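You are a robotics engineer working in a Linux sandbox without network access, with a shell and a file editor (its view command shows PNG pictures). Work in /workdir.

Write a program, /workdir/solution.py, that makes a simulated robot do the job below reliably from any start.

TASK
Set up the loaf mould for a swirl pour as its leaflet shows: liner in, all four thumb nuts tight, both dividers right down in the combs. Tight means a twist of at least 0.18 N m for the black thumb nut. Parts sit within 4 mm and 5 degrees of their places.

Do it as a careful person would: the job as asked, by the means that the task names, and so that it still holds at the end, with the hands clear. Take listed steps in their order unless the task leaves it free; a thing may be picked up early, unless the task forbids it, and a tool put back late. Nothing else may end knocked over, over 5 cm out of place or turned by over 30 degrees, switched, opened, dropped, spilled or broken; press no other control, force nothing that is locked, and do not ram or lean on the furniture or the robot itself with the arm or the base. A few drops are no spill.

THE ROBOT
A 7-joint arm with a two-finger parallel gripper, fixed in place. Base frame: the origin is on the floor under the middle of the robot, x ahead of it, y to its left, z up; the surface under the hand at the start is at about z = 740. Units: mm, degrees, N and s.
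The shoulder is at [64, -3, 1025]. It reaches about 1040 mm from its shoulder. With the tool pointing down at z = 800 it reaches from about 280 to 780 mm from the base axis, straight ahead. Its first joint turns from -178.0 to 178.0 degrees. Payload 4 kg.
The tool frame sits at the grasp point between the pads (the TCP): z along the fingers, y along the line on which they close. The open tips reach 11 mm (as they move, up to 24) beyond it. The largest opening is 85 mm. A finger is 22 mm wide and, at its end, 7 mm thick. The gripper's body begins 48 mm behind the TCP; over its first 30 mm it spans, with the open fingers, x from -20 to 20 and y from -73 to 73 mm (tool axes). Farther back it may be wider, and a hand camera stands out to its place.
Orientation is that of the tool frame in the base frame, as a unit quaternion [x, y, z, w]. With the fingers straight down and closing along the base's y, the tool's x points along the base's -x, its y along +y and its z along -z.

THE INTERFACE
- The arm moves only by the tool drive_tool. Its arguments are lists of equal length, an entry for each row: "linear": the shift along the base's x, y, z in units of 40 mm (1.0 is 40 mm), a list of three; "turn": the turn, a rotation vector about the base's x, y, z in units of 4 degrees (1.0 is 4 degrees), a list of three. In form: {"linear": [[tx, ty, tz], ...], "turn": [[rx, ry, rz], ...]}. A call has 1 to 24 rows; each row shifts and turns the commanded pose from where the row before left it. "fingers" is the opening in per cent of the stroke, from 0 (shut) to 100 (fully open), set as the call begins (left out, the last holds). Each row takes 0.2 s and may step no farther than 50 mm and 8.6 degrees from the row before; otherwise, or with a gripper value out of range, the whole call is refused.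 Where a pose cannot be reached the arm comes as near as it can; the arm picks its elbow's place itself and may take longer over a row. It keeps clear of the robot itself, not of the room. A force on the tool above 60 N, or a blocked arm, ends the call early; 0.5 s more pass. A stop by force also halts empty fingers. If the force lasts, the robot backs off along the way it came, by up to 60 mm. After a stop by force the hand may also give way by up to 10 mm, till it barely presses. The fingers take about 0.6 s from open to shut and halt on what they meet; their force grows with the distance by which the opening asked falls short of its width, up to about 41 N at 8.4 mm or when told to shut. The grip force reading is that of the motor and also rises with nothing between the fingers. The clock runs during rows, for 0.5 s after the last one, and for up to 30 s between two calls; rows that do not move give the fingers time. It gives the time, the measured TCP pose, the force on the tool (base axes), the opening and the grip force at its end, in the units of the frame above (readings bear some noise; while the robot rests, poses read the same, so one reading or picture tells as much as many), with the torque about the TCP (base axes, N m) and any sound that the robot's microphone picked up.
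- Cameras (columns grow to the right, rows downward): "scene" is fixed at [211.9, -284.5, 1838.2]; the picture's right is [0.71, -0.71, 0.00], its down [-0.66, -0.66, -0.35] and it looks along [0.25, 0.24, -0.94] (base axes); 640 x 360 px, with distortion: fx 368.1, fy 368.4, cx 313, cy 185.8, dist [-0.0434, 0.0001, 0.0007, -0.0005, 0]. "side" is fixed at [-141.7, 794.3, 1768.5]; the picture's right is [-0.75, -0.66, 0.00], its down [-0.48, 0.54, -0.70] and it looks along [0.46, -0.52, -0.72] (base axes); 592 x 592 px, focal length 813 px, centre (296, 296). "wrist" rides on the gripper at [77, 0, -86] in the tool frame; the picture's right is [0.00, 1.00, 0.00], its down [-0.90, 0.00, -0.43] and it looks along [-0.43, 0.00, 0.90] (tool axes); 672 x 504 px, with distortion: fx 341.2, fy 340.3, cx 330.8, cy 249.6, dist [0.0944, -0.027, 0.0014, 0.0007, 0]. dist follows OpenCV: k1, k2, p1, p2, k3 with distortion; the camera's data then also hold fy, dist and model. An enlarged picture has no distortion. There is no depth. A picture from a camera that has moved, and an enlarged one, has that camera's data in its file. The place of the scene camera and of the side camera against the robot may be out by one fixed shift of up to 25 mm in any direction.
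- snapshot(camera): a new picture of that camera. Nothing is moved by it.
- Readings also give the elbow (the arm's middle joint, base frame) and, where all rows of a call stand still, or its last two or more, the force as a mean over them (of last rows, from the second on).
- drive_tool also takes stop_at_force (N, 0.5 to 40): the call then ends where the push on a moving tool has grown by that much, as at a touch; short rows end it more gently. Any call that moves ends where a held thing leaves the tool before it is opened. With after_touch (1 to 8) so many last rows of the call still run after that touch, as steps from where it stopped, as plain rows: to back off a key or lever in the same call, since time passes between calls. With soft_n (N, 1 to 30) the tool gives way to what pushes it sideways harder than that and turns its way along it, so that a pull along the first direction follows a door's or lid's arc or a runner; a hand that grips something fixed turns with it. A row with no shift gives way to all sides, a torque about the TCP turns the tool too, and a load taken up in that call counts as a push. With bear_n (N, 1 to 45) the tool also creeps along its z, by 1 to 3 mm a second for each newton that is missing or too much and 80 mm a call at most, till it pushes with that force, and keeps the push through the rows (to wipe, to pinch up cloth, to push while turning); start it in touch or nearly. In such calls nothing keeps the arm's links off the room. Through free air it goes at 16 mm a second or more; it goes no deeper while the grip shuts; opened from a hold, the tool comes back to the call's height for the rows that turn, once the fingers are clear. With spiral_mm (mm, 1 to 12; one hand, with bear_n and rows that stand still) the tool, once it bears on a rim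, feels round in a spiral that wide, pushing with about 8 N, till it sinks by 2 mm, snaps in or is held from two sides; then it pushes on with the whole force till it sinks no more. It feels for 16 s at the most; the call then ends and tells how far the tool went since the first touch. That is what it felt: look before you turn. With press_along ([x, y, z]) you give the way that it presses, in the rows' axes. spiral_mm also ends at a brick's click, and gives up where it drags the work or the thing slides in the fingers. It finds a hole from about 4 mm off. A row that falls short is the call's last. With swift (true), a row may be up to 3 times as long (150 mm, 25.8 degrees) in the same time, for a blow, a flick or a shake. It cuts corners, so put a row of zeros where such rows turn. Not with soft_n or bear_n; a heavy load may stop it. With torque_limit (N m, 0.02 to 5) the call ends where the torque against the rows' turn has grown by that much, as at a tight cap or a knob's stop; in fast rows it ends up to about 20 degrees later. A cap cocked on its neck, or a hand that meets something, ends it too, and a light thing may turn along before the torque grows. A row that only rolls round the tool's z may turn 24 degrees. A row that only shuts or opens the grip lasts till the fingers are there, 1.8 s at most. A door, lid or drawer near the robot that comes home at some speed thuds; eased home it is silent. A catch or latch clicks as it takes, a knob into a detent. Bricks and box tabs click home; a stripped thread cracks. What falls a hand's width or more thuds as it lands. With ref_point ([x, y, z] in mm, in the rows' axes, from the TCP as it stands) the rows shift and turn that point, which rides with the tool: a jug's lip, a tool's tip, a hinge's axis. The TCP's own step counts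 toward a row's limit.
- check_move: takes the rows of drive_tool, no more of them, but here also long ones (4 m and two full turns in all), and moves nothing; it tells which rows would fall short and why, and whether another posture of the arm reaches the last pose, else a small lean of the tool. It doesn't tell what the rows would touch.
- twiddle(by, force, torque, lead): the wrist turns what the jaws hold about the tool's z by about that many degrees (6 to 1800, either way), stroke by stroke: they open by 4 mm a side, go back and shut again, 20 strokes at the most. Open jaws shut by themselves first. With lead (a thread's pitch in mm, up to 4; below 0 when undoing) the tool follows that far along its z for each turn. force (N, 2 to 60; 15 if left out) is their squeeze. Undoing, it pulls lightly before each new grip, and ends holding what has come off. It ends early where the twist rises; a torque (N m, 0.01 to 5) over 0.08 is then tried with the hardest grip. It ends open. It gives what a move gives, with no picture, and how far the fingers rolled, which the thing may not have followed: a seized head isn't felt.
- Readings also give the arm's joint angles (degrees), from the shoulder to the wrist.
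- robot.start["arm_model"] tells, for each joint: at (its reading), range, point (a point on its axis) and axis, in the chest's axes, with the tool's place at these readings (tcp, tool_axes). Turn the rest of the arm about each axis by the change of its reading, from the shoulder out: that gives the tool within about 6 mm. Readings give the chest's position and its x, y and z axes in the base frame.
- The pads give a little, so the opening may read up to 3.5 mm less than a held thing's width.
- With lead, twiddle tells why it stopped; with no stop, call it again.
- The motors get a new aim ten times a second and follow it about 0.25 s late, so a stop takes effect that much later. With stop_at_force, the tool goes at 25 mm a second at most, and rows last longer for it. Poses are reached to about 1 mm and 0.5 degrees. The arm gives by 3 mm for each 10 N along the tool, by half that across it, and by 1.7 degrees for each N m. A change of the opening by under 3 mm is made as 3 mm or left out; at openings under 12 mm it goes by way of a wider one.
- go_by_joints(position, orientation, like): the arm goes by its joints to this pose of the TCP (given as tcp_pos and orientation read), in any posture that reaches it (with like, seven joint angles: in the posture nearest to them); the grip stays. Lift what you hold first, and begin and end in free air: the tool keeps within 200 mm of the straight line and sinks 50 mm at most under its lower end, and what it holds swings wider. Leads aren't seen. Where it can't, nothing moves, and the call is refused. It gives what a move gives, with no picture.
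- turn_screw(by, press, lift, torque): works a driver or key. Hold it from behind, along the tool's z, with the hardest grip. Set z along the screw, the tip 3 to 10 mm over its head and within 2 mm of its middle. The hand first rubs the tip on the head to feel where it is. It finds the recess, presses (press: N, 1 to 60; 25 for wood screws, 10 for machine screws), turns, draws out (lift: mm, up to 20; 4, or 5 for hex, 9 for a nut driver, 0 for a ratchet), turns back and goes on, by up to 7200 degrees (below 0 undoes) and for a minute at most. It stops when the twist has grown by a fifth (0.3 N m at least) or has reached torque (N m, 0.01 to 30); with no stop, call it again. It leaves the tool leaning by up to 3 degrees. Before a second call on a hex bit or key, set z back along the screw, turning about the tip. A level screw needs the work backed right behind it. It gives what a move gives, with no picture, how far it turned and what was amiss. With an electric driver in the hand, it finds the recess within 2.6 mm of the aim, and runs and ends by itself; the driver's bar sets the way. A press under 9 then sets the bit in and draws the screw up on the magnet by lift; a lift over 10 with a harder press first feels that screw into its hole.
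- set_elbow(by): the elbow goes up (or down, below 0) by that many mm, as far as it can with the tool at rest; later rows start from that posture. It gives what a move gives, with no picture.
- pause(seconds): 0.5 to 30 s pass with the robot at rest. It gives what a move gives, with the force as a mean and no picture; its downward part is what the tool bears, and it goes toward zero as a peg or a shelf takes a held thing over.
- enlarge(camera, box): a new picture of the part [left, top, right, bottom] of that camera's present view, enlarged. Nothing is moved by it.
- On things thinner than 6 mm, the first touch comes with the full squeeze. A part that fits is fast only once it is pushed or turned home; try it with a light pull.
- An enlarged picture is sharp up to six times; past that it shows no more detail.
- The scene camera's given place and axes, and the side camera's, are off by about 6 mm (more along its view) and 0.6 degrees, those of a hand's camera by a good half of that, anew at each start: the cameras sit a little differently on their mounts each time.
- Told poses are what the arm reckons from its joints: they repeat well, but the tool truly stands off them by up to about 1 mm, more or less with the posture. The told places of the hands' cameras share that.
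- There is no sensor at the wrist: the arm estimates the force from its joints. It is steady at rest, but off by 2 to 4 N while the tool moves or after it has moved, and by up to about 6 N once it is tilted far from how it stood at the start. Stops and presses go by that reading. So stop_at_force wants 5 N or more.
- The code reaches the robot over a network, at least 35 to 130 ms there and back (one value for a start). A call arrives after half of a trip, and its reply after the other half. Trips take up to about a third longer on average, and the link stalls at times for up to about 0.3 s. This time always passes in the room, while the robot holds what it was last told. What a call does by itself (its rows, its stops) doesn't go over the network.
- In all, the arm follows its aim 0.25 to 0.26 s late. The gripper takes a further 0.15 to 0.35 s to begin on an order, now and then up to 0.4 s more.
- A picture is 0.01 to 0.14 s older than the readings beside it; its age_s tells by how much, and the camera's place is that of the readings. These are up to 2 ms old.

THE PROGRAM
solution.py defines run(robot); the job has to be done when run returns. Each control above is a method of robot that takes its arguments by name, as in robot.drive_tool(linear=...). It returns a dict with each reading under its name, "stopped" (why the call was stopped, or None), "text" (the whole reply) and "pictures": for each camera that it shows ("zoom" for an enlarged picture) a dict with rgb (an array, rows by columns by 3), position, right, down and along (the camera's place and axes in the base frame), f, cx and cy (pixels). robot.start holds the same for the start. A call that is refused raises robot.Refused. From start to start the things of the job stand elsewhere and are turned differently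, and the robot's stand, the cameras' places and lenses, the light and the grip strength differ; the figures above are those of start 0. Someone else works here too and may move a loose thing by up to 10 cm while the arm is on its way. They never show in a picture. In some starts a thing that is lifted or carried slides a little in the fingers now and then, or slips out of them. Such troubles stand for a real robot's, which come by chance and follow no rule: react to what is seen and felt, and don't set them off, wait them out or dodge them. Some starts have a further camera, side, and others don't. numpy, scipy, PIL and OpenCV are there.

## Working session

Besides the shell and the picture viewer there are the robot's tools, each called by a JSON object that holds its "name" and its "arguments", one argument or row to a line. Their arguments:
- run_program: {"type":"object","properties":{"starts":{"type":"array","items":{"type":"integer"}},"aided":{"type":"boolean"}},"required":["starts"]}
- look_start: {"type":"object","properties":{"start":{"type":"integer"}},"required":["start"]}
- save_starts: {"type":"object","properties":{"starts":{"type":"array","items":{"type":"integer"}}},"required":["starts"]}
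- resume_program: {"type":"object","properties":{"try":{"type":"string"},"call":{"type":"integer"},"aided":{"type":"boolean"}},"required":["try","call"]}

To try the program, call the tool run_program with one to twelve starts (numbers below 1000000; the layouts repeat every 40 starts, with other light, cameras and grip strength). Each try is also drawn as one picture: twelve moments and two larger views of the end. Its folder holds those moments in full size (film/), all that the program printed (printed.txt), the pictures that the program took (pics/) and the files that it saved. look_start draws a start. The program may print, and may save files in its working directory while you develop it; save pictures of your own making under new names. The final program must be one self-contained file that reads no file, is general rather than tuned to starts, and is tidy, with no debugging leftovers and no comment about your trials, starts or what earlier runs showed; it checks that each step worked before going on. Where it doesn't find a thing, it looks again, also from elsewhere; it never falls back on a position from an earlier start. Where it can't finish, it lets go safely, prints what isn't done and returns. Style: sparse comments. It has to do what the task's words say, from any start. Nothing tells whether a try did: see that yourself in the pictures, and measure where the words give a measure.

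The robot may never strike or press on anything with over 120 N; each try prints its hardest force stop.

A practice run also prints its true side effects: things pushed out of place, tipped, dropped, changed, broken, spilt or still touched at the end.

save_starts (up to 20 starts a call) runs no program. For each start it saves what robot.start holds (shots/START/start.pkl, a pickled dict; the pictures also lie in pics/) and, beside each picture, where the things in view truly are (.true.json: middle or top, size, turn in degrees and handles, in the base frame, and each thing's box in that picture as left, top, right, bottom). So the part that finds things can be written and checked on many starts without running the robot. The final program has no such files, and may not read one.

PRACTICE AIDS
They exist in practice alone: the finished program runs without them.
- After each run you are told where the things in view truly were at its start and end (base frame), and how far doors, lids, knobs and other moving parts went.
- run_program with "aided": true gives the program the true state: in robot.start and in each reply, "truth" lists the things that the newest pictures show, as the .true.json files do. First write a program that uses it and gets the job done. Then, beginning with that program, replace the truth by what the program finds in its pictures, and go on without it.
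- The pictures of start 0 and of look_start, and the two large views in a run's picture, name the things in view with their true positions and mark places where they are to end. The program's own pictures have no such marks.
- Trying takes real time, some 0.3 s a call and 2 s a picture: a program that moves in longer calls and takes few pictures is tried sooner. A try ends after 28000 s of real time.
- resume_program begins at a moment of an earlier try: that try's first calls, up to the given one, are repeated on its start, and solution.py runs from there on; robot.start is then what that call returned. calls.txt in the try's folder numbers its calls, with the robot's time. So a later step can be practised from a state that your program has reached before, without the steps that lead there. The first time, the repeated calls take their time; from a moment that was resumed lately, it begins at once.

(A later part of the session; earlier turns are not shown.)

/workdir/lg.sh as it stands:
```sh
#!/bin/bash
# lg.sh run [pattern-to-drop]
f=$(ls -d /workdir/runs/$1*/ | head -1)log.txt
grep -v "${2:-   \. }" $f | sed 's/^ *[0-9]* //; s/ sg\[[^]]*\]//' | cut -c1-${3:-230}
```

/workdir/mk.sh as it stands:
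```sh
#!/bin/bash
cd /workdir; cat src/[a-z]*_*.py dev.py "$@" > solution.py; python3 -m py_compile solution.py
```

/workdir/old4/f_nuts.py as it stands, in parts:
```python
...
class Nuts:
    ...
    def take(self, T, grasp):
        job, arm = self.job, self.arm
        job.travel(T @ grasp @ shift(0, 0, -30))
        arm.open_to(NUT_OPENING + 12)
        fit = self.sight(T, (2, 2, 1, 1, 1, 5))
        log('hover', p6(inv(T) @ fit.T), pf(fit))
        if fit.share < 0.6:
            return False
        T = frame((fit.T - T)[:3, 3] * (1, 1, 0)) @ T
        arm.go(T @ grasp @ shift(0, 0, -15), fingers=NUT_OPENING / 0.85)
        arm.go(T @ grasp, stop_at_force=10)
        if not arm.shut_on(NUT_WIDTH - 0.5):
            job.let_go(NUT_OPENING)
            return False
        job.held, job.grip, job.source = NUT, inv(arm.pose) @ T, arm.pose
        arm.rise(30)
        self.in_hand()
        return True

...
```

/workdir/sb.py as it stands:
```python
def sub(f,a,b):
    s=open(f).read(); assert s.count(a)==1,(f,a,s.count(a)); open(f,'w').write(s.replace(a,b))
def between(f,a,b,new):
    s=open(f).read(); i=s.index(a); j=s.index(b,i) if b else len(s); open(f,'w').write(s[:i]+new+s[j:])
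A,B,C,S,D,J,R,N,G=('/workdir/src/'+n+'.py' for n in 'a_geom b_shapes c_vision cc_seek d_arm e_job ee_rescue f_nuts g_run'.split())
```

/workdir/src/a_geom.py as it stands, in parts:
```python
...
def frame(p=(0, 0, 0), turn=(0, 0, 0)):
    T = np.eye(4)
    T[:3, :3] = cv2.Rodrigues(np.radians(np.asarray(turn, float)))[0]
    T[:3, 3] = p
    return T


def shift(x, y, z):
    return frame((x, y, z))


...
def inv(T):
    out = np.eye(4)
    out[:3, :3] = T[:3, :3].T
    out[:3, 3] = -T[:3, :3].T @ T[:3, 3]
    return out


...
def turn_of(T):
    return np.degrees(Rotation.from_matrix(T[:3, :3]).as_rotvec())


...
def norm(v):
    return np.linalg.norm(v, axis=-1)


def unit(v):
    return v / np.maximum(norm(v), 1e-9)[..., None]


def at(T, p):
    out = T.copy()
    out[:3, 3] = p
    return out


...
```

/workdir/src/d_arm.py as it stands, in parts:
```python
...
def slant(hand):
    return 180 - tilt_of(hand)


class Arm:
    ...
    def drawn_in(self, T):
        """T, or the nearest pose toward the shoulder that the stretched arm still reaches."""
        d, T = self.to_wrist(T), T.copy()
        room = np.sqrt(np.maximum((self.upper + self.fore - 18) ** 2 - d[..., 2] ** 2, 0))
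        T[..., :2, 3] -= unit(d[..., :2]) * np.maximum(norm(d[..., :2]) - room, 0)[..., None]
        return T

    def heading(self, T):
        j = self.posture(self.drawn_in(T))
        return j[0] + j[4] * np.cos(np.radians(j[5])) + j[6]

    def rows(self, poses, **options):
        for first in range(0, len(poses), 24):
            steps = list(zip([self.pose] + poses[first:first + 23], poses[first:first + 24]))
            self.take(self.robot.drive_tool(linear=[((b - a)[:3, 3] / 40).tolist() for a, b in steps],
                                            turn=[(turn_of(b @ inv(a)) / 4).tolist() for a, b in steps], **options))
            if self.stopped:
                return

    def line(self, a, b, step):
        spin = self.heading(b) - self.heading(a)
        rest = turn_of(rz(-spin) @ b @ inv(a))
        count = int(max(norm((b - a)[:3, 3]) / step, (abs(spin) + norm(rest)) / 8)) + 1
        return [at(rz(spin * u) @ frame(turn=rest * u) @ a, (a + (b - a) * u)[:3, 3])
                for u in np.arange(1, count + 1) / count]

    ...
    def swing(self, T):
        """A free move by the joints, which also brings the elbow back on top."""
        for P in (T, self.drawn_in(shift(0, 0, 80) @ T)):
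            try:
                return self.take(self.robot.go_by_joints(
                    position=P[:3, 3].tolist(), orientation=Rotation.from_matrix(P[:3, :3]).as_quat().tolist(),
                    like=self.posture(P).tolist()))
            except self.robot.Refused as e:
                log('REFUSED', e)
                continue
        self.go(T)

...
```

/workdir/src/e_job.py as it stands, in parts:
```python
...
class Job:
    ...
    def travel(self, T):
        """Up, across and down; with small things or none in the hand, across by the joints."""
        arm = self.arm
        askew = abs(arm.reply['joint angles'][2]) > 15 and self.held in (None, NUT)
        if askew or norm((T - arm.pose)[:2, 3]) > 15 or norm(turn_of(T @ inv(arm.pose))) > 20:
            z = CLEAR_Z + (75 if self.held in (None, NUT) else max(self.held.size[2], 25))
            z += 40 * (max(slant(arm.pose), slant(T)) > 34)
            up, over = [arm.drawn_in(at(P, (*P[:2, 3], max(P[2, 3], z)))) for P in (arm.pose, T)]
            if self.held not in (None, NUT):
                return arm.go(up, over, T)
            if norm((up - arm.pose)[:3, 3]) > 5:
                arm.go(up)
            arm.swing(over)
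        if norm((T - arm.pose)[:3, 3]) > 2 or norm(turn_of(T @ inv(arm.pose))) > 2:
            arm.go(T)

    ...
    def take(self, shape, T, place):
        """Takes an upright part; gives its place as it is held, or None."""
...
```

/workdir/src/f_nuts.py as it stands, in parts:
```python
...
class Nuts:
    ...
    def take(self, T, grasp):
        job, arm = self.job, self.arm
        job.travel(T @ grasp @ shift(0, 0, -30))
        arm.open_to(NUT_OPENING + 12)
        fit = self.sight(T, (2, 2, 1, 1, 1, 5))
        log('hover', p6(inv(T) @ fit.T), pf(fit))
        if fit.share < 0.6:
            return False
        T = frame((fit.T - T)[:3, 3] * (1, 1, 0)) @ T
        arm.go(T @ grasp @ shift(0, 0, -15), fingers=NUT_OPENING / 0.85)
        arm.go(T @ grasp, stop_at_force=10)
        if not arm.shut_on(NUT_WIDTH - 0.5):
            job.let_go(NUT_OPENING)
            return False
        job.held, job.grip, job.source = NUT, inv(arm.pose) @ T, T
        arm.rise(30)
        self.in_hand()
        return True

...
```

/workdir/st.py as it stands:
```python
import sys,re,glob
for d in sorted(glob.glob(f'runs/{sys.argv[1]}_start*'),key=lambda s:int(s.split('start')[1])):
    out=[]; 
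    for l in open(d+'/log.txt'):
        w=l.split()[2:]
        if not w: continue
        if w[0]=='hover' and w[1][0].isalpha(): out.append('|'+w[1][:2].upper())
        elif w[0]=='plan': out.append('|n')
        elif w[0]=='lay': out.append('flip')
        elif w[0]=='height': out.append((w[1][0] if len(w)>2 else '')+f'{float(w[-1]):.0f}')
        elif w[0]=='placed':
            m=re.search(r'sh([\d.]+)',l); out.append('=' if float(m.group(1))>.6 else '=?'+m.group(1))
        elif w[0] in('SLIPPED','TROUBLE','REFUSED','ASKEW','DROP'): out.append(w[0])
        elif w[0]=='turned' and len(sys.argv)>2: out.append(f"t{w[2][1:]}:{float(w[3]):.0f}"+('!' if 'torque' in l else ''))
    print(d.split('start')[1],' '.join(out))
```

```bash
cd /workdir && python3 - <<'E'
from sb import *
between(D,"    def rows(self, poses","    def line(self",'''    def rows(self, poses, **options):
        """Drives through the poses; each call first makes up what the one before has fallen short."""
        for first in range(0, len(poses), 20):
            some = [self.pose] + poses[first:first + 20]
            lead, *rest = [np.r_[(b - a)[:3, 3] / 40, turn_of(b @ inv(a)) / 4] for a, b in zip(some, some[1:])]
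            count = int(max(norm(lead[:3]) / 1.2, norm(lead[3:]) / 2.1)) + 1
            steps = np.array([lead / count] * count + rest)[:24]
            self.take(self.robot.drive_tool(linear=steps[:, :3].tolist(), turn=steps[:, 3:].tolist(), **options))
            if self.stopped:
                return

''')
sub(D,"    def heading(self, T):",'''    def eased(self, T):
        """T drawn in, with as much less slant as the wrist needs there."""
        axis = unit(np.cross(T[:3, 2], (0, 0, -1)))
        poses = [self.drawn_in(at(frame(turn=axis * a) @ T, T[:3, 3])) for a in np.arange(0, slant(T) + 1, 5)]
        return next(filter(self.reaches, poses), poses[0])

    def heading(self, T):''')
sub(D,"for P in (T, self.drawn_in(shift(0, 0, 80) @ T)):","for P in (T, self.eased(shift(0, 0, 80) @ T)):")
sub(J,"up, over = [arm.drawn_in(at(P,","up, over = [arm.eased(at(P,")
sub(N,"NUT, inv(arm.pose) @ T, T","NUT, inv(arm.pose) @ T, arm.pose")
E
grep -n "REFUSED" runs/03[0-3]*/log.txt | cut -c1-160 | head -20; grep -c "out of reach" runs/03[1-3]*/log.txt
```

```text
runs/033_start105/log.txt:309:  747 #336 REFUSED it found no way there; nothing moved
runs/033_start105/log.txt:310:  747 #336 REFUSED it found no way there; nothing moved
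runs/031_start62/log.txt:0
runs/031_start72/log.txt:0
runs/031_start76/log.txt:0
runs/031_start82/log.txt:0
runs/031_start84/log.txt:0
runs/031_start87/log.txt:0
runs/031_start88/log.txt:0
runs/031_start89/log.txt:0
runs/031_start91/log.txt:0
runs/031_start93/log.txt:0
runs/032_start101/log.txt:52
runs/032_start102/log.txt:29
runs/032_start103/log.txt:48
runs/033_start104/log.txt:0
runs/033_start105/log.txt:1
runs/033_start106/log.txt:0
runs/033_start107/log.txt:0
```

```bash
cd /workdir && grep -h "out of reach" runs/032*/log.txt | cut -c1-250 | sed 's/F .* j / j /' | awk 'NR%9==0'; grep -n "out of reach" runs/032_start101/log.txt | cut -d: -f1 | tr '\n' ' '
```

```text
  253 #154    . set_e 0  {'by': 200} t 251.0 p 348.3 416.9 1059.2  j 59 21 -12 83 26 71 -78 out of reach, approached as far as the arm can: row 1
  623 #348    . set_e 0  {'by': 200} t 574.4 p 497.9 332.9 1060.0  j 35 28 -10 68 11 77 -45 out of reach, approached as far as the arm can: row 1
  713 #417    . set_e 0  {'by': 200} t 676.1 p 347.6 259.3 1060.3  j 8 5 -51 105 25 63 -69 out of reach, approached as far as the arm can: row 1
  906 #551    . set_e 0  {'by': 200} t 889.7 p 498.4 -241.9 1059.7  j -40 21 -11 80 -1 71 30 out of reach, approached as far as the arm can: row 1
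 1058 #669    . set_e 0  {'by': 200} t 1053.0 p 347.6 215.0 1060.1  j 21 -3 -28 111 18 58 -57 out of reach, approached as far as the arm can: row 1
  105 #76    . set_e 0  {'by': 200} t 116.3 p 422.9 358.2 1060.3  j 46 19 -13 86 25 66 -66 out of reach, approached as far as the arm can: row 1
  356 #199    . set_e 0  {'by': 200} t 306.8 p 574.4 32.9 1059.9  j -4 22 -12 78 6 70 -9 out of reach, approached as far as the arm can: row 1
  622 #322    . set_e 0  {'by': 200} t 523.5 p 423.2 81.4 1059.8  j -7 -5 -22 113 5 51 -18 out of reach, approached as far as the arm can: row 1
  946 #513    . set_e 0  {'by': 200} t 821.4 p 573.2 -289.1 1059.8  j -40 34 -16 59 4 79 27 out of reach, approached as far as the arm can: row 1
  233 #151    . set_e 0  {'by': 200} t 225.4 p 411.9 276.2 1059.9  j 32 10 -20 98 24 61 -61 out of reach, approached as far as the arm can: row 1
  560 #255    . set_e 0  {'by': 200} t 467.2 p 652.5 -134.9 961.1  j 23 54 21 68 43 76 -115 out of reach, approached as far as the arm can: row 1
  794 #394    . set_e 0  {'by': 200} t 694.3 p 516.2 -303.5 958.4  j -20 37 26 72 -16 74 46 out of reach, approached as far as the arm can: row 1
  985 #548    . set_e 0  {'by': 200} t 892.1 p 561.9 -240.9 1060.0  j -36 29 -14 68 3 75 24 out of reach, approached as far as the arm can: row 1
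 1203 #659    . set_e 0  {'by': 200} t 1077.5 p 561.3 -374.2 1059.5  j -46 41 -14 47 4 85 35 out of reach, approached as far as the arm can: row 1
46 50 54 58 62 77 89 140 144 148 152 156 172 184 240 325 329 333 353 364 375 382 386 390 394 405 409 413 417 421 425 486 540 544 548 552 569 580 625 629 633 637 655 669 673 677 681 685 700 704 708 712 
```

```bash
cd /workdir && ./mk.sh && echo ok
```

```text
ok
```

{"name": "run_program", "arguments": {
  "starts": [105,108,109,110,111,112,113,114,115,116,117,118],
  "aided": true
}}

```text
start 105: the simulator could not run this start; take another

start 108: the simulator could not run this start; take another

start 109: the simulator could not run this start; take another

start 110: the program ran to its end; ended at 958 s after 597 calls; force stops 0; side effects: none; picture: runs/034_start110/film.png
truly, at the start (base frame, mm): grooved mould base middle [451.0, -76.0, 798.0], turned -93.0 degrees; purple mould liner middle [503.0, -310.0, 787.0], turned -94.0 degrees; long mould wall middle [505.0, 353.0, 789.0], turned -7.0 degrees; short mould wall middle [417.0, 169.0, 785.0], turned -97.0 degrees; red comb clamp middle [347.0, -423.0, 758.0], turned -88.0 degrees; swirl divider middle [493.0, 257.0, 801.0], turned -7.0 degrees; long mould wall middle [499.0, 303.0, 789.0], turned -7.0 degrees; short mould wall middle [546.0, 153.0, 785.0], turned -97.0 degrees; red comb clamp middle [513.0, -417.0, 758.0], turned -88.0 degrees; swirl divider middle [488.0, 213.0, 801.0], turned -7.0 degrees; black thumb nut middle [335.0, -490.0, 758.0], turned 177.0 degrees; black thumb nut middle [395.0, -533.0, 750.0], turned -76.0 degrees; black thumb nut middle [460.0, -530.0, 752.0], turned 134.0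 degrees; black thumb nut middle [538.0, -490.0, 758.0], turned 2.0 degrees; fittings board middle [429.0, -397.0, 745.0], turned -88.0 degrees; carton leaflet middle [791.0, -300.0, 873.0], turned -90.0 degrees
truly, at the end (base frame, mm): grooved mould base middle [451.0, -76.0, 798.0], turned -93.0 degrees; purple mould liner middle [503.0, -310.0, 787.0], turned -94.0 degrees; long mould wall middle [412.0, -75.0, 790.0], turned -93.0 degrees; short mould wall middle [395.0, 138.0, 760.0], turned 83.0 degrees; red comb clamp middle [347.0, -423.0, 758.0], turned -88.0 degrees; swirl divider middle [493.0, 257.0, 801.0], turned -7.0 degrees; long mould wall middle [490.0, -79.0, 790.0], turned 87.0 degrees; short mould wall middle [444.0, -200.0, 794.0], turned 87.0 degrees; red comb clamp middle [513.0, -417.0, 758.0], turned -88.0 degrees; swirl divider middle [487.0, 207.0, 801.0], turned -7.0 degrees; black thumb nut middle [335.0, -490.0, 758.0], turned 177.0 degrees; black thumb nut middle [395.0, -533.0, 750.0], turned -76.0 degrees; black thumb nut middle [460.0, -530.0, 752.0], turned 134.0 degrees; black thumb nut middle [538.0, -490.0, 758.0], turned 2.0 degrees; fittings board middle [429.0, -397.0, 745.0], turned -88.0 degrees; carton leaflet middle [791.0, -300.0, 873.0], turned -90.0 degrees
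Stopped: no short wall in sight. Not done: second short wall, liner, first comb, second comb, first two thumb nuts, last two thumb nuts, first divider, second divider.

start 111: the program ran to its end; ended at 827 s after 541 calls; force stops 0; side effects: none; picture: runs/034_start111/film.png
truly, at the start (base frame, mm): grooved mould base middle [464.0, -73.0, 798.0], turned -102.0 degrees; purple mould liner middle [458.0, -330.0, 787.0], turned -87.0 degrees; long mould wall middle [489.0, 353.0, 789.0], turned 3.0 degrees; short mould wall middle [434.0, 157.0, 785.0], turned -87.0 degrees; red comb clamp middle [381.0, -433.0, 758.0], turned -87.0 degrees; swirl divider middle [494.0, 257.0, 801.0], turned 3.0 degrees; long mould wall middle [492.0, 303.0, 789.0], turned 3.0 degrees; short mould wall middle [564.0, 163.0, 785.0], turned -87.0 degrees; red comb clamp middle [547.0, -423.0, 758.0], turned -87.0 degrees; swirl divider middle [496.0, 212.0, 801.0], turned 3.0 degrees; black thumb nut middle [354.0, -533.0, 758.0], turned -135.0 degrees; black thumb nut middle [434.0, -504.0, 758.0], turned 3.0 degrees; black thumb nut middle [491.0, -495.0, 758.0], turned -170.0 degrees; black thumb nut middle [589.0, -537.0, 753.0], turned -151.0 degrees; fittings board middle [463.0, -405.0, 745.0], turned -87.0 degrees
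truly, at the end (base frame, mm): grooved mould base middle [463.0, -78.0, 798.0], turned -103.0 degrees; purple mould liner middle [463.0, -76.0, 796.0], turned -14.0 degrees; long mould wall middle [425.0, -68.0, 790.0], turned -103.0 degrees; short mould wall middle [434.0, -197.0, 794.0], turned -104.0 degrees; red comb clamp middle [436.0, -195.0, 836.0], turned 77.0 degrees; swirl divider middle [494.0, 257.0, 801.0], turned 3.0 degrees; long mould wall middle [502.0, -86.0, 790.0], turned 77.0 degrees; short mould wall middle [492.0, 44.0, 794.0], turned -104.0 degrees; red comb clamp middle [491.0, 41.0, 836.0], turned -103.0 degrees; swirl divider middle [496.0, 212.0, 801.0], turned 3.0 degrees; black thumb nut middle [354.0, -533.0, 758.0], turned -135.0 degrees; black thumb nut middle [434.0, -504.0, 758.0], turned 3.0 degrees; black thumb nut middle [490.0, -494.0, 758.0], turned -163.0 degrees; black thumb nut middle [488.0, -223.0, 856.0], turned 172.0 degrees; fittings board middle [463.0, -405.0, 745.0], turned -87.0 degrees; carton leaflet middle [791.0, -300.0, 873.0], turned -90.0 degrees
Stopped: a thumb nut does not go over its rod. Not done: first two thumb nuts, last two thumb nuts, first divider, second divider.

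start 112: the simulator could not run this start; take another

start 113: the program ran to its end; ended at 719 s after 459 calls; force stops 0; side effects: none; picture: runs/034_start113/film.png
truly, at the start (base frame, mm): grooved mould base middle [471.0, -87.0, 798.0], turned -89.0 degrees; purple mould liner middle [439.0, -329.0, 787.0], turned -88.0 degrees; long mould wall middle [475.0, 330.0, 789.0], turned 3.0 degrees; short mould wall middle [419.0, 134.0, 785.0], turned -87.0 degrees; red comb clamp middle [359.0, -429.0, 758.0], turned -88.0 degrees; swirl divider middle [479.0, 234.0, 801.0], turned 3.0 degrees; long mould wall middle [477.0, 280.0, 789.0], turned 3.0 degrees; short mould wall middle [549.0, 140.0, 785.0], turned -87.0 degrees; red comb clamp middle [525.0, -423.0, 758.0], turned -88.0 degrees; swirl divider middle [481.0, 189.0, 801.0], turned 3.0 degrees; black thumb nut middle [316.0, -527.0, 758.0], turned -134.0 degrees; black thumb nut middle [395.0, -519.0, 758.0], turned -20.0 degrees; black thumb nut middle [477.0, -491.0, 758.0], turned 125.0 degrees; black thumb nut middle [564.0, -506.0, 758.0], turned 138.0 degrees; slotted parts board middle [479.0, 232.0, 753.0], turned -87.0 degrees; loaf mould leaflet middle [792.0, 161.0, 873.0], turned -88.0 degrees
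truly, at the end (base frame, mm): grooved mould base middle [471.0, -86.0, 798.0], turned -89.0 degrees; purple mould liner middle [472.0, -87.0, 796.0], turned -178.0 degrees; long mould wall middle [432.0, -87.0, 790.0], turned -89.0 degrees; short mould wall middle [474.0, -210.0, 794.0], turned -89.0 degrees; red comb clamp middle [474.0, -207.0, 836.0], turned 91.0 degrees; swirl divider middle [479.0, 234.0, 801.0], turned 3.0 degrees; long mould wall middle [511.0, -85.0, 790.0], turned 91.0 degrees; short mould wall middle [469.0, 38.0, 794.0], turned -89.0 degrees; red comb clamp middle [468.0, 35.0, 836.0], turned -89.0 degrees; swirl divider middle [481.0, 189.0, 801.0], turned 3.0 degrees; black thumb nut middle [316.0, -527.0, 758.0], turned -134.0 degrees; black thumb nut middle [396.0, -520.0, 758.0], turned -27.0 degrees; black thumb nut middle [533.0, -220.0, 855.0], turned 176.0 degrees; black thumb nut middle [569.0, -454.0, 758.0], turned 140.0 degrees; fittings board middle [442.0, -404.0, 745.0], turned -88.0 degrees
Stopped: a thumb nut does not go over its rod. Not done: first two thumb nuts, last two thumb nuts, first divider, second divider.

start 114: the program ran to its end; ended at 925 s after 415 calls; force stops 0; side effects: none; picture: runs/034_start114/film.png
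truly, at the start (base frame, mm): grooved mould base middle [515.0, -149.0, 798.0], turned -90.0 degrees; purple mould liner middle [483.0, -379.0, 787.0], turned 89.0 degrees; long mould wall middle [553.0, 287.0, 789.0], turned 2.0 degrees; short mould wall middle [494.0, 92.0, 785.0], turned -88.0 degrees; red comb clamp middle [425.0, -474.0, 758.0], turned 104.0 degrees; swirl divider middle [556.0, 190.0, 801.0], turned 2.0 degrees; long mould wall middle [555.0, 237.0, 789.0], turned 2.0 degrees; short mould wall middle [624.0, 96.0, 785.0], turned -88.0 degrees; red comb clamp middle [607.0, -492.0, 758.0], turned -91.0 degrees; swirl divider middle [557.0, 145.0, 801.0], turned 2.0 degrees; black thumb nut middle [379.0, -571.0, 758.0], turned 43.0 degrees; black thumb nut middle [467.0, -555.0, 758.0], turned -175.0 degrees; black thumb nut middle [577.0, -569.0, 758.0], turned 137.0 degrees; black thumb nut middle [655.0, -557.0, 758.0], turned 149.0 degrees; slotted parts board middle [556.0, 189.0, 753.0], turned -88.0 degrees; loaf mould leaflet middle [842.0, 91.0, 873.0], turned -92.0 degrees
truly, at the end (base frame, mm): grooved mould base middle [516.0, -149.0, 798.0], turned -90.0 degrees; purple mould liner middle [515.0, -150.0, 796.0], turned 0.0 degrees; long mould wall middle [476.0, -149.0, 790.0], turned -90.0 degrees; short mould wall middle [515.0, -273.0, 794.0], turned -90.0 degrees; red comb clamp middle [516.0, -270.0, 836.0], turned 89.0 degrees; swirl divider middle [556.0, 190.0, 801.0], turned 2.0 degrees; long mould wall middle [556.0, -149.0, 790.0], turned 90.0 degrees; short mould wall middle [516.0, -25.0, 794.0], turned -90.0 degrees; red comb clamp middle [517.0, -29.0, 836.0], turned -90.0 degrees; swirl divider middle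 [557.0, 146.0, 801.0], turned 2.0 degrees; black thumb nut middle [458.0, -284.0, 850.0], turned 42.0 degrees; black thumb nut middle [467.0, -555.0, 758.0], turned -175.0 degrees; black thumb nut middle [574.0, -285.0, 851.0], turned 0.0 degrees; black thumb nut middle [655.0, -557.0, 758.0], turned 149.0 degrees; fittings board middle [524.0, -468.0, 745.0], turned -91.0 degrees; carton leaflet middle [841.0, -350.0, 873.0], turned -90.0 degrees
Stopped: a thumb nut is not down on its comb. Not done: first two thumb nuts, last two thumb nuts, first divider, second divider.

start 115: the simulator could not run this start; take another

start 116: the simulator could not run this start; take another

start 117: the simulator could not run this start; take another

start 118: the simulator could not run this start; take another
```

```bash
cd /workdir; ls -d runs/034*; python3 st.py 034 t 2>&1 | tail; ls runs/034_start105 2>/dev/null | head; df -h /workdir | tail -1; du -sh runs
```

```text
runs/034_start105
runs/034_start108
runs/034_start109
runs/034_start110
runs/034_start111
runs/034_start112
runs/034_start113
runs/034_start114
runs/034_start115
runs/034_start116
runs/034_start117
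runs/034_start118
109 |LO 0 = |LO -0 = |SH 1 = |SH -0 = |LI 9 = |CO -0 = |CO -0 = |n 7 t.1:950 t.1:890 t.1:140 |n 7 t.1:970 t.1:900 t.1:110 t.1:214! t.32:182! t.32:0! t.32:21!
110 |LO -0 = |LO -0 = |SH ASKEW SLIPPED |n |n |n SLIPPED |n |n 5 p4 = |SH -0 = |SH |n |n TROUBLE
111 |LO 0 = |LO 2 p1 = |SH 0 = |SH 0 = |LI 9 = |CO 27 s-1 = |CO |n 7 s-1 = |n flip |n flip |n 15 s6 |n 17 s15 23 s21 24 s21 25 s21 26 s21 TROUBLE
112 |LO -0 = |LO -0 = |SH 0 = |SH 1 = |LI 9 = |CO 1 = |CO 2 = |n flip SLIPPED |n 7 t.1:930 t.1:900 t.1:150 |n flip |n flip |n 7 t.1:950 t.1:900 t.1:130
113 |LO -1 = |LO 0 = |SH -0 = |SH 1 = |LI 9 = |CO 5 s-0 = |CO 7 s-1 = |n |n 5 |n 22 s21 22 s22 22 s21 21 s21 21 s21 TROUBLE
114 |LO -0 = |LO -0 = |SH -0 = |SH 1 = |LI 9 = |CO 3 s-1 = |CO 0 = |n 6 t.1:960 t.1:720 t.1:300 |n 6 t.1:980 t.1:900 t.1:100 t.1:188! TROUBLE
115 |LO -0 = |LO 5 p5 = |LO 0 = |SH 0 = |SH 0 = |LI 9 = |CO 4 s-0 = |CO -1 = |n 7 t.1:950 t.1:900 t.1:130 |n |n 7 t.1:960 t.1:720 t.1:300 t.1:176! t.32:226! t.32:14!
116 |LO -0 = |LO -0 = |SH 5 p4 = |SH 2 = |LI 9 = |CO 0 = |CO 0 = |n 7 t.1:970 t.1:720 t.1:290 |n 7 t.1:990 t.1:720 t.1:270 t.1:195! t.32:134 t.32:53! t.32:1!
117 |LO -0 = |LO 0 = |SH -0 = |SH -1 = |LI SLIPPED |n 9 = |CO |n -0 = |CO -1 = |n 6 t.1:940 t.1:720 t.1:320 |n 6 t.1:970 t.1:900 t.1:110 t.1:176!
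118 |LO -1 = |LO -0 = |SH 1 = |SH -0 = |LI 10 = |CO 0 = |CO 3 s-1 = |n 6 t.1:940 t.1:900 t.1:140 |n SLIPPED |n 6 t.1:960 t.1:900 t.1:120 t.1:214!
f126_0.jpg
f169_0.jpg
f212_0.jpg
f245_0.jpg
f277_0.jpg
f56_0.jpg
f91_0.jpg
h105_0.jpg
h139_0.jpg
h139_1.jpg
/dev/vda        252G  7.4G   74G  10% /
5.8G	runs
```

```bash
cd /workdir && ./lg.sh 034_start111 | tail -42 | cut -c1-200
```

```text
#472 held [ 0.13 -0.11  0.24][-0.19 -0.22 -0.45] [491.82 -215.04 887.63 y17.61 t0.37] sh1.00/1.00/39 TRUTH [ 0.2 -0.1 -1.1] tilt 0/0.4 yaw -162.0
#473   mould [ 0.04  0.12 -0.26][-0.01 -0.02 -0.05] 0.57/236
#476 held [-0.11  0.11 -0.18][ 0.25  0.03 -0.57] [491.82 -214.83 879.45 y17.60 t0.11] sh1.00/1.00/37 TRUTH [ 0.1 -0.2 -0.9] tilt 0/0.1 yaw -161.0
#477   mould [ 0.08 -0.13  0.05][-0.    0.    0.04] 0.58/212
#477 REL [-0.09  0.17 21.68][ 0.1   0.02 -0.58]
#479 height 16.676835259553556
#480 height spiral 15.079515963524216
#482 held [ 1.02 -0.75 -2.35][1.21 0.76 4.43] [494.27 -218.97 870.45 y21.83 t1.44] sh0.51/0.56/39 TRUTH [-1.6  1.4 -7. ] tilt 0/1.4 yaw 177.0
#485 held [-1.01  1.02  6.25][0.24 0.09 1.28] [490.04 -213.88 888.42 y20.32 t0.43] sh1.00/1.00/38 TRUTH [ 0.9 -0.5  0.1] tilt 0/0.4 yaw -159.0
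#486   mould [-0.04 -0.11 -0.07][ 0.   -0.   -0.04] 0.55/214
#489 held [ 0.08 -0.08  0.17][-0.11  0.02 -0.74] [492.16 -214.92 880.80 y17.35 t0.16] sh1.00/1.00/37 TRUTH [ 0.8 -0.3 -0.3] tilt 0/0.2 yaw -161.0
#490   mould [-0.    0.18  0.07][-0.01  0.01  0.04] 0.55/209
#490 REL [ 0.31 -0.02 23.03][-0.   -0.13 -0.82]
#492 height 23.226174157465024
#493 height spiral 20.926716990655663
#495 held [ 0.28 -0.25  1.18][0.03 0.28 1.81] [491.08 -217.33 879.74 y19.20 t0.53] sh0.97/0.96/38 TRUTH [-0.2 -0.6 -1.2] tilt 1/0.5 yaw -161.0
#498 held [ 0.05 -0.04  0.13][ 0.16 -0.08 -0.26] [491.88 -214.57 886.64 y17.92 t0.26] sh0.97/0.96/38 TRUTH [-0.1 -0.5 -1.1] tilt 0/0.3 yaw -162.0
#499   mould [-0.41  0.03  0.04][-0.    0.01 -0.11] 0.56/222
#502 held [-0.04  0.03 -0.07][-0.12  0.15 -0.06] [492.10 -214.98 882.19 y17.84 t0.08] sh0.97/0.96/37 TRUTH [-0.1  0.  -0.7] tilt 0/0.1 yaw -162.0
#503   mould [ 0.07 -0.23 -0.05][ 0.  0. -0.] 0.58/211
#503 REL [ 0.49  0.29 24.42][-0.05 -0.06 -0.22]
#505 height 24.21710862288471
#506 height spiral 21.41637272476332
#508 held [-0.01 -0.01  0.49][-0.14  0.06  0.52] [485.81 -217.44 879.84 y17.89 t0.54] sh1.00/1.00/38 TRUTH [ 0.  -0.5 -1.3] tilt 0/0.5 yaw -162.0
#511 held [-0.06  0.04 -0.1 ][ 0.17  0.01 -0.44] [491.99 -214.96 886.46 y17.44 t0.19] sh0.97/0.96/36 TRUTH [-0. -0. -1.] tilt 0/0.2 yaw -162.0
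#512   mould [-1.56 -0.06  0.02][-0.    0.   -0.68] 0.54/218
#515 held [ 0.08 -0.08  0.16][-0.04 -0.24  0.22] [491.08 -216.28 882.96 y17.70 t0.47] sh1.00/1.00/38 TRUTH [-0.1  0.3 -1.5] tilt 0/0.5 yaw -162.0
#516   mould [ 0.01  0.12 -0.06][0.01 0.   0.03] 0.58/204
#516 REL [ 1.58  0.5  25.23][-0.16 -0.44  0.29]
#518 height 25.031164111961303
#519 height spiral 21.43728901100326
#521 held [0.07 0.01 0.62][-0.37  0.01  1.03] [489.79 -220.53 879.68 y18.43 t0.33] sh0.97/0.96/38 TRUTH [ 0.1 -0.5 -1.2] tilt 1/0.3 yaw -162.0
#524 held [ 0.03 -0.    0.06][ 0.02  0.07 -0.23] [489.72 -217.10 886.42 y17.17 t0.07] sh0.97/0.96/38 TRUTH [ 0.3  0.  -0.9] tilt 0/0.1 yaw -163.0
#525   mould [-0.66 -0.28  0.1 ][ 0.01 -0.   -0.27] 0.56/222
#528 held [-0.04  0.   -0.05][-0.13  0.16 -0.33] [489.66 -217.31 883.59 y16.82 t0.29] sh0.97/0.96/38 TRUTH [ 0.4  0.2 -1.1] tilt 0/0.3 yaw -163.0
#529   mould [-0.06  0.07  0.16][-0.01  0.02  0.04] 0.51/215
#529 REL [ 0.67  0.58 25.57][-0.19  0.22 -0.36]
#531 height 25.574159932073556
#532 height spiral 21.075274632681626
#534 held [-0.1   0.14  0.77][0.28 0.29 0.98] [482.68 -219.31 879.88 y17.61 t0.61] sh0.97/0.96/38 TRUTH [ 0.1 -0.9 -1.4] tilt 1/0.6 yaw -162.0
#534 TROUBLE a thumb nut does not go over its rod
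#536 carried [-0.73 -0.5  -0.2 ][0.07 0.22 0.25] [-49.  57.  -0.  52.   0.  70.  13.] [-47.1, 57.2, 5.0, 52.0, -4.4, 70.2, 15.0]
```

```bash
cd /workdir && grep -H "on rod" runs/034*/log.txt runs/033*/log.txt | sed 's/runs\/03._start//; s/log.txt://; s/ sg\[[^]]*\]//' | awk '{$2="";print}' | cut -c1-190 | grep -v "sh1.00\|sh0.9"; for s in 105 108 109 112 115 116 117 118; do tail -1 runs/034_start$s/log.txt | cut -c1-60; done; cat runs/034_start109/printed.txt 2>/dev/null | tail -3; free -g | head -2
```

```text
111/  #445 on rod (-135.0, -58.0) [-0.05 -0.15 8.02] [491.94 -215.20 866.02 y6.51 t0.16] sh0.38/0.44/52 TRUTH [-0.3 -2.8 -2.5] tilt 0/0.2 yaw 174.0
113/  #363 on rod (-135.0, -58.0) [ 0.06 -0.2 6.09] [531.13 -217.71 865.10 y6.85 t0.11] sh0.29/0.27/52 TRUTH [ 0.6 -2.4 -1.6] tilt 0/0.1 yaw 152.0
114/  #414 on rod (-135.0, -58.0) [ 0.02 -0.41 1.11] [572.20 -284.90 859.23 y-7.62 t0.17] sh0.37/0.37/52 TRUTH [ 1.8 0.2 -0.7] tilt 0/0.2 yaw 0.0
117/  #492 on rod (-135.0, 58.0) [ 0.11 -0.11 0.61] [512.02 -204.07 858.10 y-3.83 t0.33] sh0.88/0.89/52 TRUTH [0. 0.1 0.4] tilt 0/0.3 yaw 175.0
117/  #501 on rod (-135.0, -58.0) [ 0.29 -0.33 0.54] [628.30 -203.21 858.60 y21.19 t0.36] sh0.88/0.84/52 TRUTH [-0.2 0.3 -0.1] tilt 0/0.4 yaw 174.0
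104/  #441 on rod (-135.0, -58.0) [ 0.34 -0.31 0.37] [635.74 -193.42 857.65 y20.12 t0.33] sh0.88/0.84/52 TRUTH [ 0.8 1.3 -0.1] tilt 0/0.3 yaw -36.0
106/  #416 on rod (-135.0, -58.0) [ 0.08 -0.36 0.56] [544.90 -272.82 858.73 y-1.35 t0.21] sh0.88/0.84/52 TRUTH [ 0.1 -0.1 -0.2] tilt 0/0.2 yaw -151.0
107/  #405 on rod (-135.0, 58.0) [ 0.36 -0.36 0.32] [463.55 -209.99 858.87 y-1.88 t0.37] sh0.87/0.88/52 TRUTH [ 1.5 -1.9 -0.4] tilt 0/0.4 yaw 57.0
107/  #569 on rod (135.0, -58.0) [0.4 0.02 0.2 ] [590.25 55.38 858.88 y35.77 t0.20] sh0.88/0.91/52 TRUTH [ 1.2 -1.3 -0.4] tilt 0/0.2 yaw -114.0
 1420 #509 turned 1800 0.32 167.0 3 it turns too hard, or th
 1437 #465    . drive 2 [ 0.    0.   48.65] {} t 1031.7 p 24
 1424 #440   mould [ 0.37 -0.16 -0.15][ 0.   -0.   -0.02] 0.
 1419 #500    . drive 1 [ -0.21  -0.31 -31.02] {'stop_at_for
 1406 #472    . drive 3 [ 0.  0. 30.] {} t 1061.4 p 512.6 -1
 1423 #433   mould [-0.1  -0.3   0.47][-0.02  0.04 -0.07] 0.
 1392 #502    . drive 2 [  0.02  -0.69 -30.63] {'stop_at_for
 1391 #452    . drive 1 [  0.4    0.33 -31.21] {'stop_at_for
               total        used        free      shared  buff/cache   available
Mem:               3           0           3           0           0           3
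```

```bash
cd /workdir && ./lg.sh 034_start111 NOTHING 200 | awk '{n=substr($1,2)+0; if(n>=428 && n<=447) print}'; echo; ./lg.sh 034_start114 | awk '{n=substr($1,2)+0; if(n>=395) print}' | cut -c1-200; ls runs/034_start111/pics | grep -E "^44[2-5]"; ls runs/034_start114/pics | tail -3
```

```text
#428   mould [ 1.64  0.17 -0.18][ 0.02 -0.    0.1 ] 0.66/227
#429    . drive 1 [  1.21   1.71 -10.39] {'stop_at_force': 10} t 638.7 p 494.2 -215.1 891.3 F -1.0 -0.1 -0.5 M -0.02 -0.13 0.23 g 26.7 25.4 j -25 32 1 92 0 55 -2
#431 held [ 0.   -0.03  0.01][-0.22  0.03 -0.4 ] [493.23 -214.89 877.92 y48.15 t0.16] sh1.00/1.00/36 TRUTH [ 0.4 -0.6 -0.4] tilt 0/0.2 yaw 168.0
#432   mould [-0.09  0.19 -0.07][-0.   -0.01 -0.  ] 0.61/218
#432 REL [ 0.32 -0.14 20.13][-0.05  0.17 -0.24]
#433    . drive 1 [-0.33 -0.18 -3.13] {} t 641.0 p 493.3 -214.7 887.2 F -0.7 0.3 -0.5 M -0.03 -0.08 0.35 g 26.7 26.1 j -25 33 1 93 0 54 -2
#434    . drive 7 [  0.58  -0.58 -13.33] {'stop_at_force': 6} t 642.5 p 493.9 -215.0 885.4 F -0.2 0.7 -0.5 M -0.06 0.03 0.32 g 26.1 25.8 j -25 33 1 93 0 54 -2 stopped in row 4: the force on the tool c
#434 height 14.52998486649173
#435    . drive 3 [0. 0. 0.] {'bear_n': 8, 'press_along': [0, 0, -1], 'spiral_mm': 3} t 648.2 p 492.8 -218.1 877.3 F -0.3 1.2 -0.7 M -0.13 -0.17 0.2 g 26.1 25.3 j -26 33 1 94 0 53 -1 the tool went sin
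#435 height spiral 6.430792653544316
#437 held [-0.03  0.38  0.3 ][ 0.39 -0.29  4.68] [491.57 -217.47 864.78 y52.93 t0.57] sh1.00/1.00/34 TRUTH [-0.2 -0.7 -1.3] tilt 0/0.6 yaw 174.0
#438    . drive 1 [0. 0. 0.] {'fingers': 43.529411764705884} t 650.8 p 492.7 -218.1 877.3 F -1.0 0.9 -0.7 M -0.15 -0.17 0.19 g 37.3 0.1 j -26 33 1 94 0 53 -1
#439    . drive 3 [-0.07  0.2  30.  ] {} t 652.0 p 492.5 -218.1 906.8 F 0.1 0.7 -1.5 M -0.04 0.02 -0.04 g 37.3 0.0 j -26 31 2 91 0 57 -1
#440    . drive 2 [ 0.    0.   53.05] {} t 653.7 p 492.8 -218.4 959.7 F -1.4 1.3 -1.1 M -0.16 -0.1 0.02 g 37.3 0.0 j -26 28 2 86 0 66 -1
#441    . go_by 0  {} t 656.8 p 493.1 -215.2 959.3 F -0.3 0.3 -1.2 M 0.0 0.0 0.09 g 37.3 0.0 j -27 28 0 86 0 66 45
#442    . drive 2 [  0.36   0.02 -51.61] {} t 657.8 p 493.3 -215.4 907.8 F -0.2 0.4 -0.6 M -0.09 -0.02 0.19 g 37.3 0.0 j -27 31 0 91 0 58 45
#444   mould [-0.04  0.52  0.22][ 0.03  0.01 -0.19] 0.70/208
#445 on rod (-135.0, -58.0) [-0.05 -0.15  8.02] [491.94 -215.20 866.02 y6.51 t0.16] sh0.38/0.44/52 TRUTH [-0.3 -2.8 -2.5] tilt 0/0.2 yaw 174.0
#446    . drive 2 [ 0.    0.   52.01] {} t 660.4 p 493.5 -215.3 961.0 F 0.0 1.5 -1.3 M -0.16 -0.02 0.02 g 37.3 0.0 j -27 28 0 86 0 66 45
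#447    . go_by 0  {} t 664.2 p 546.3 -408.7 959.4 F 0.9 1.9 -1.5 M -0.38 0.16 0.04 g 37.3 0.0 j -37 32 1 85 7 38 -15

#396 turned 1980 0.1 980.0 6 None
#397 turned 1980 0.1 900.0 6 None
#398 turned 1980 0.1 100.0 2 None
#399 SAVE down-1 399
#404   mould [ 0.23 -0.42 -0.16][-0.06  0.02 -0.16] 0.82/221
#405 on rod (-135.0, 58.0) [ 0.18 -1.07  1.51] [456.74 -284.91 859.66 y10.47 t0.35] sh0.98/0.98/50 TRUTH [ 1.4  0.7 -1.2] tilt 0/0.3 yaw -110.0
#407 turned 1800 0.1 188.0 3 the twist at the wrist rose to the torque asked for
#413   mould [-0.31  0.5   0.09][ 0.01 -0.05  0.05] 0.60/190
#414 on rod (-135.0, -58.0) [ 0.02 -0.41  1.11] [572.20 -284.90 859.23 y-7.62 t0.17] sh0.37/0.37/52 TRUTH [ 1.8  0.2 -0.7] tilt 0/0.2 yaw 0.0
#414 TROUBLE a thumb nut is not down on its comb
461_wrist.png
462_zoom.json
462_zoom.png
```

```bash
cd /workdir && cat mont.py | head -20; ls runs/034_start111 | grep -E "44[0-9]"; ls runs/034_start114 | grep -E "41[0-9]"; ls runs/034_start113 | grep -E "36[0-4]"
```

```text
import sys, cv2, numpy as np
def mont(files, cols, out, scale=1.0, labels=None):
    ims=[cv2.imread(f) if isinstance(f,str) else f for f in files]
    h=max(i.shape[0] for i in ims); w=max(i.shape[1] for i in ims)
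    rows=(len(ims)+cols-1)//cols
    M=np.zeros((rows*h,cols*w,3),np.uint8)
    for k,i in enumerate(ims):
        i=i.copy()
        if labels: cv2.putText(i,str(labels[k]),(5,20),0,0.6,(0,255,0),2)
        M[k//cols*h:k//cols*h+i.shape[0],k%cols*w:k%cols*w+i.shape[1]]=i
    if scale!=1: M=cv2.resize(M,None,fx=scale,fy=scale,interpolation=cv2.INTER_AREA if scale<1 else cv2.INTER_CUBIC)
    cv2.imwrite(out,M)
if __name__=='__main__':
    mont(sys.argv[4:],int(sys.argv[2]),sys.argv[1],float(sys.argv[3]),[f.split('/')[-1][:-4] for f in sys.argv[4:]])
m444_0.jpg
s445_0.jpg
view0444.pkl
view0445.pkl
m413_0.jpg
s414_0.jpg
view0413.pkl
view0414.pkl
m362_0.jpg
s363_0.jpg
view0362.pkl
view0363.pkl
```

```bash
cd /workdir && python3 mont.py v/a.jpg 3 0.7 runs/034_start111/s445_0.jpg runs/034_start113/s363_0.jpg runs/034_start114/s414_0.jpg && python3 mont.py v/b.jpg 2 0.6 runs/034_start111/m444_0.jpg runs/034_start114/m413_0.jpg
```

```text
(no output)
```

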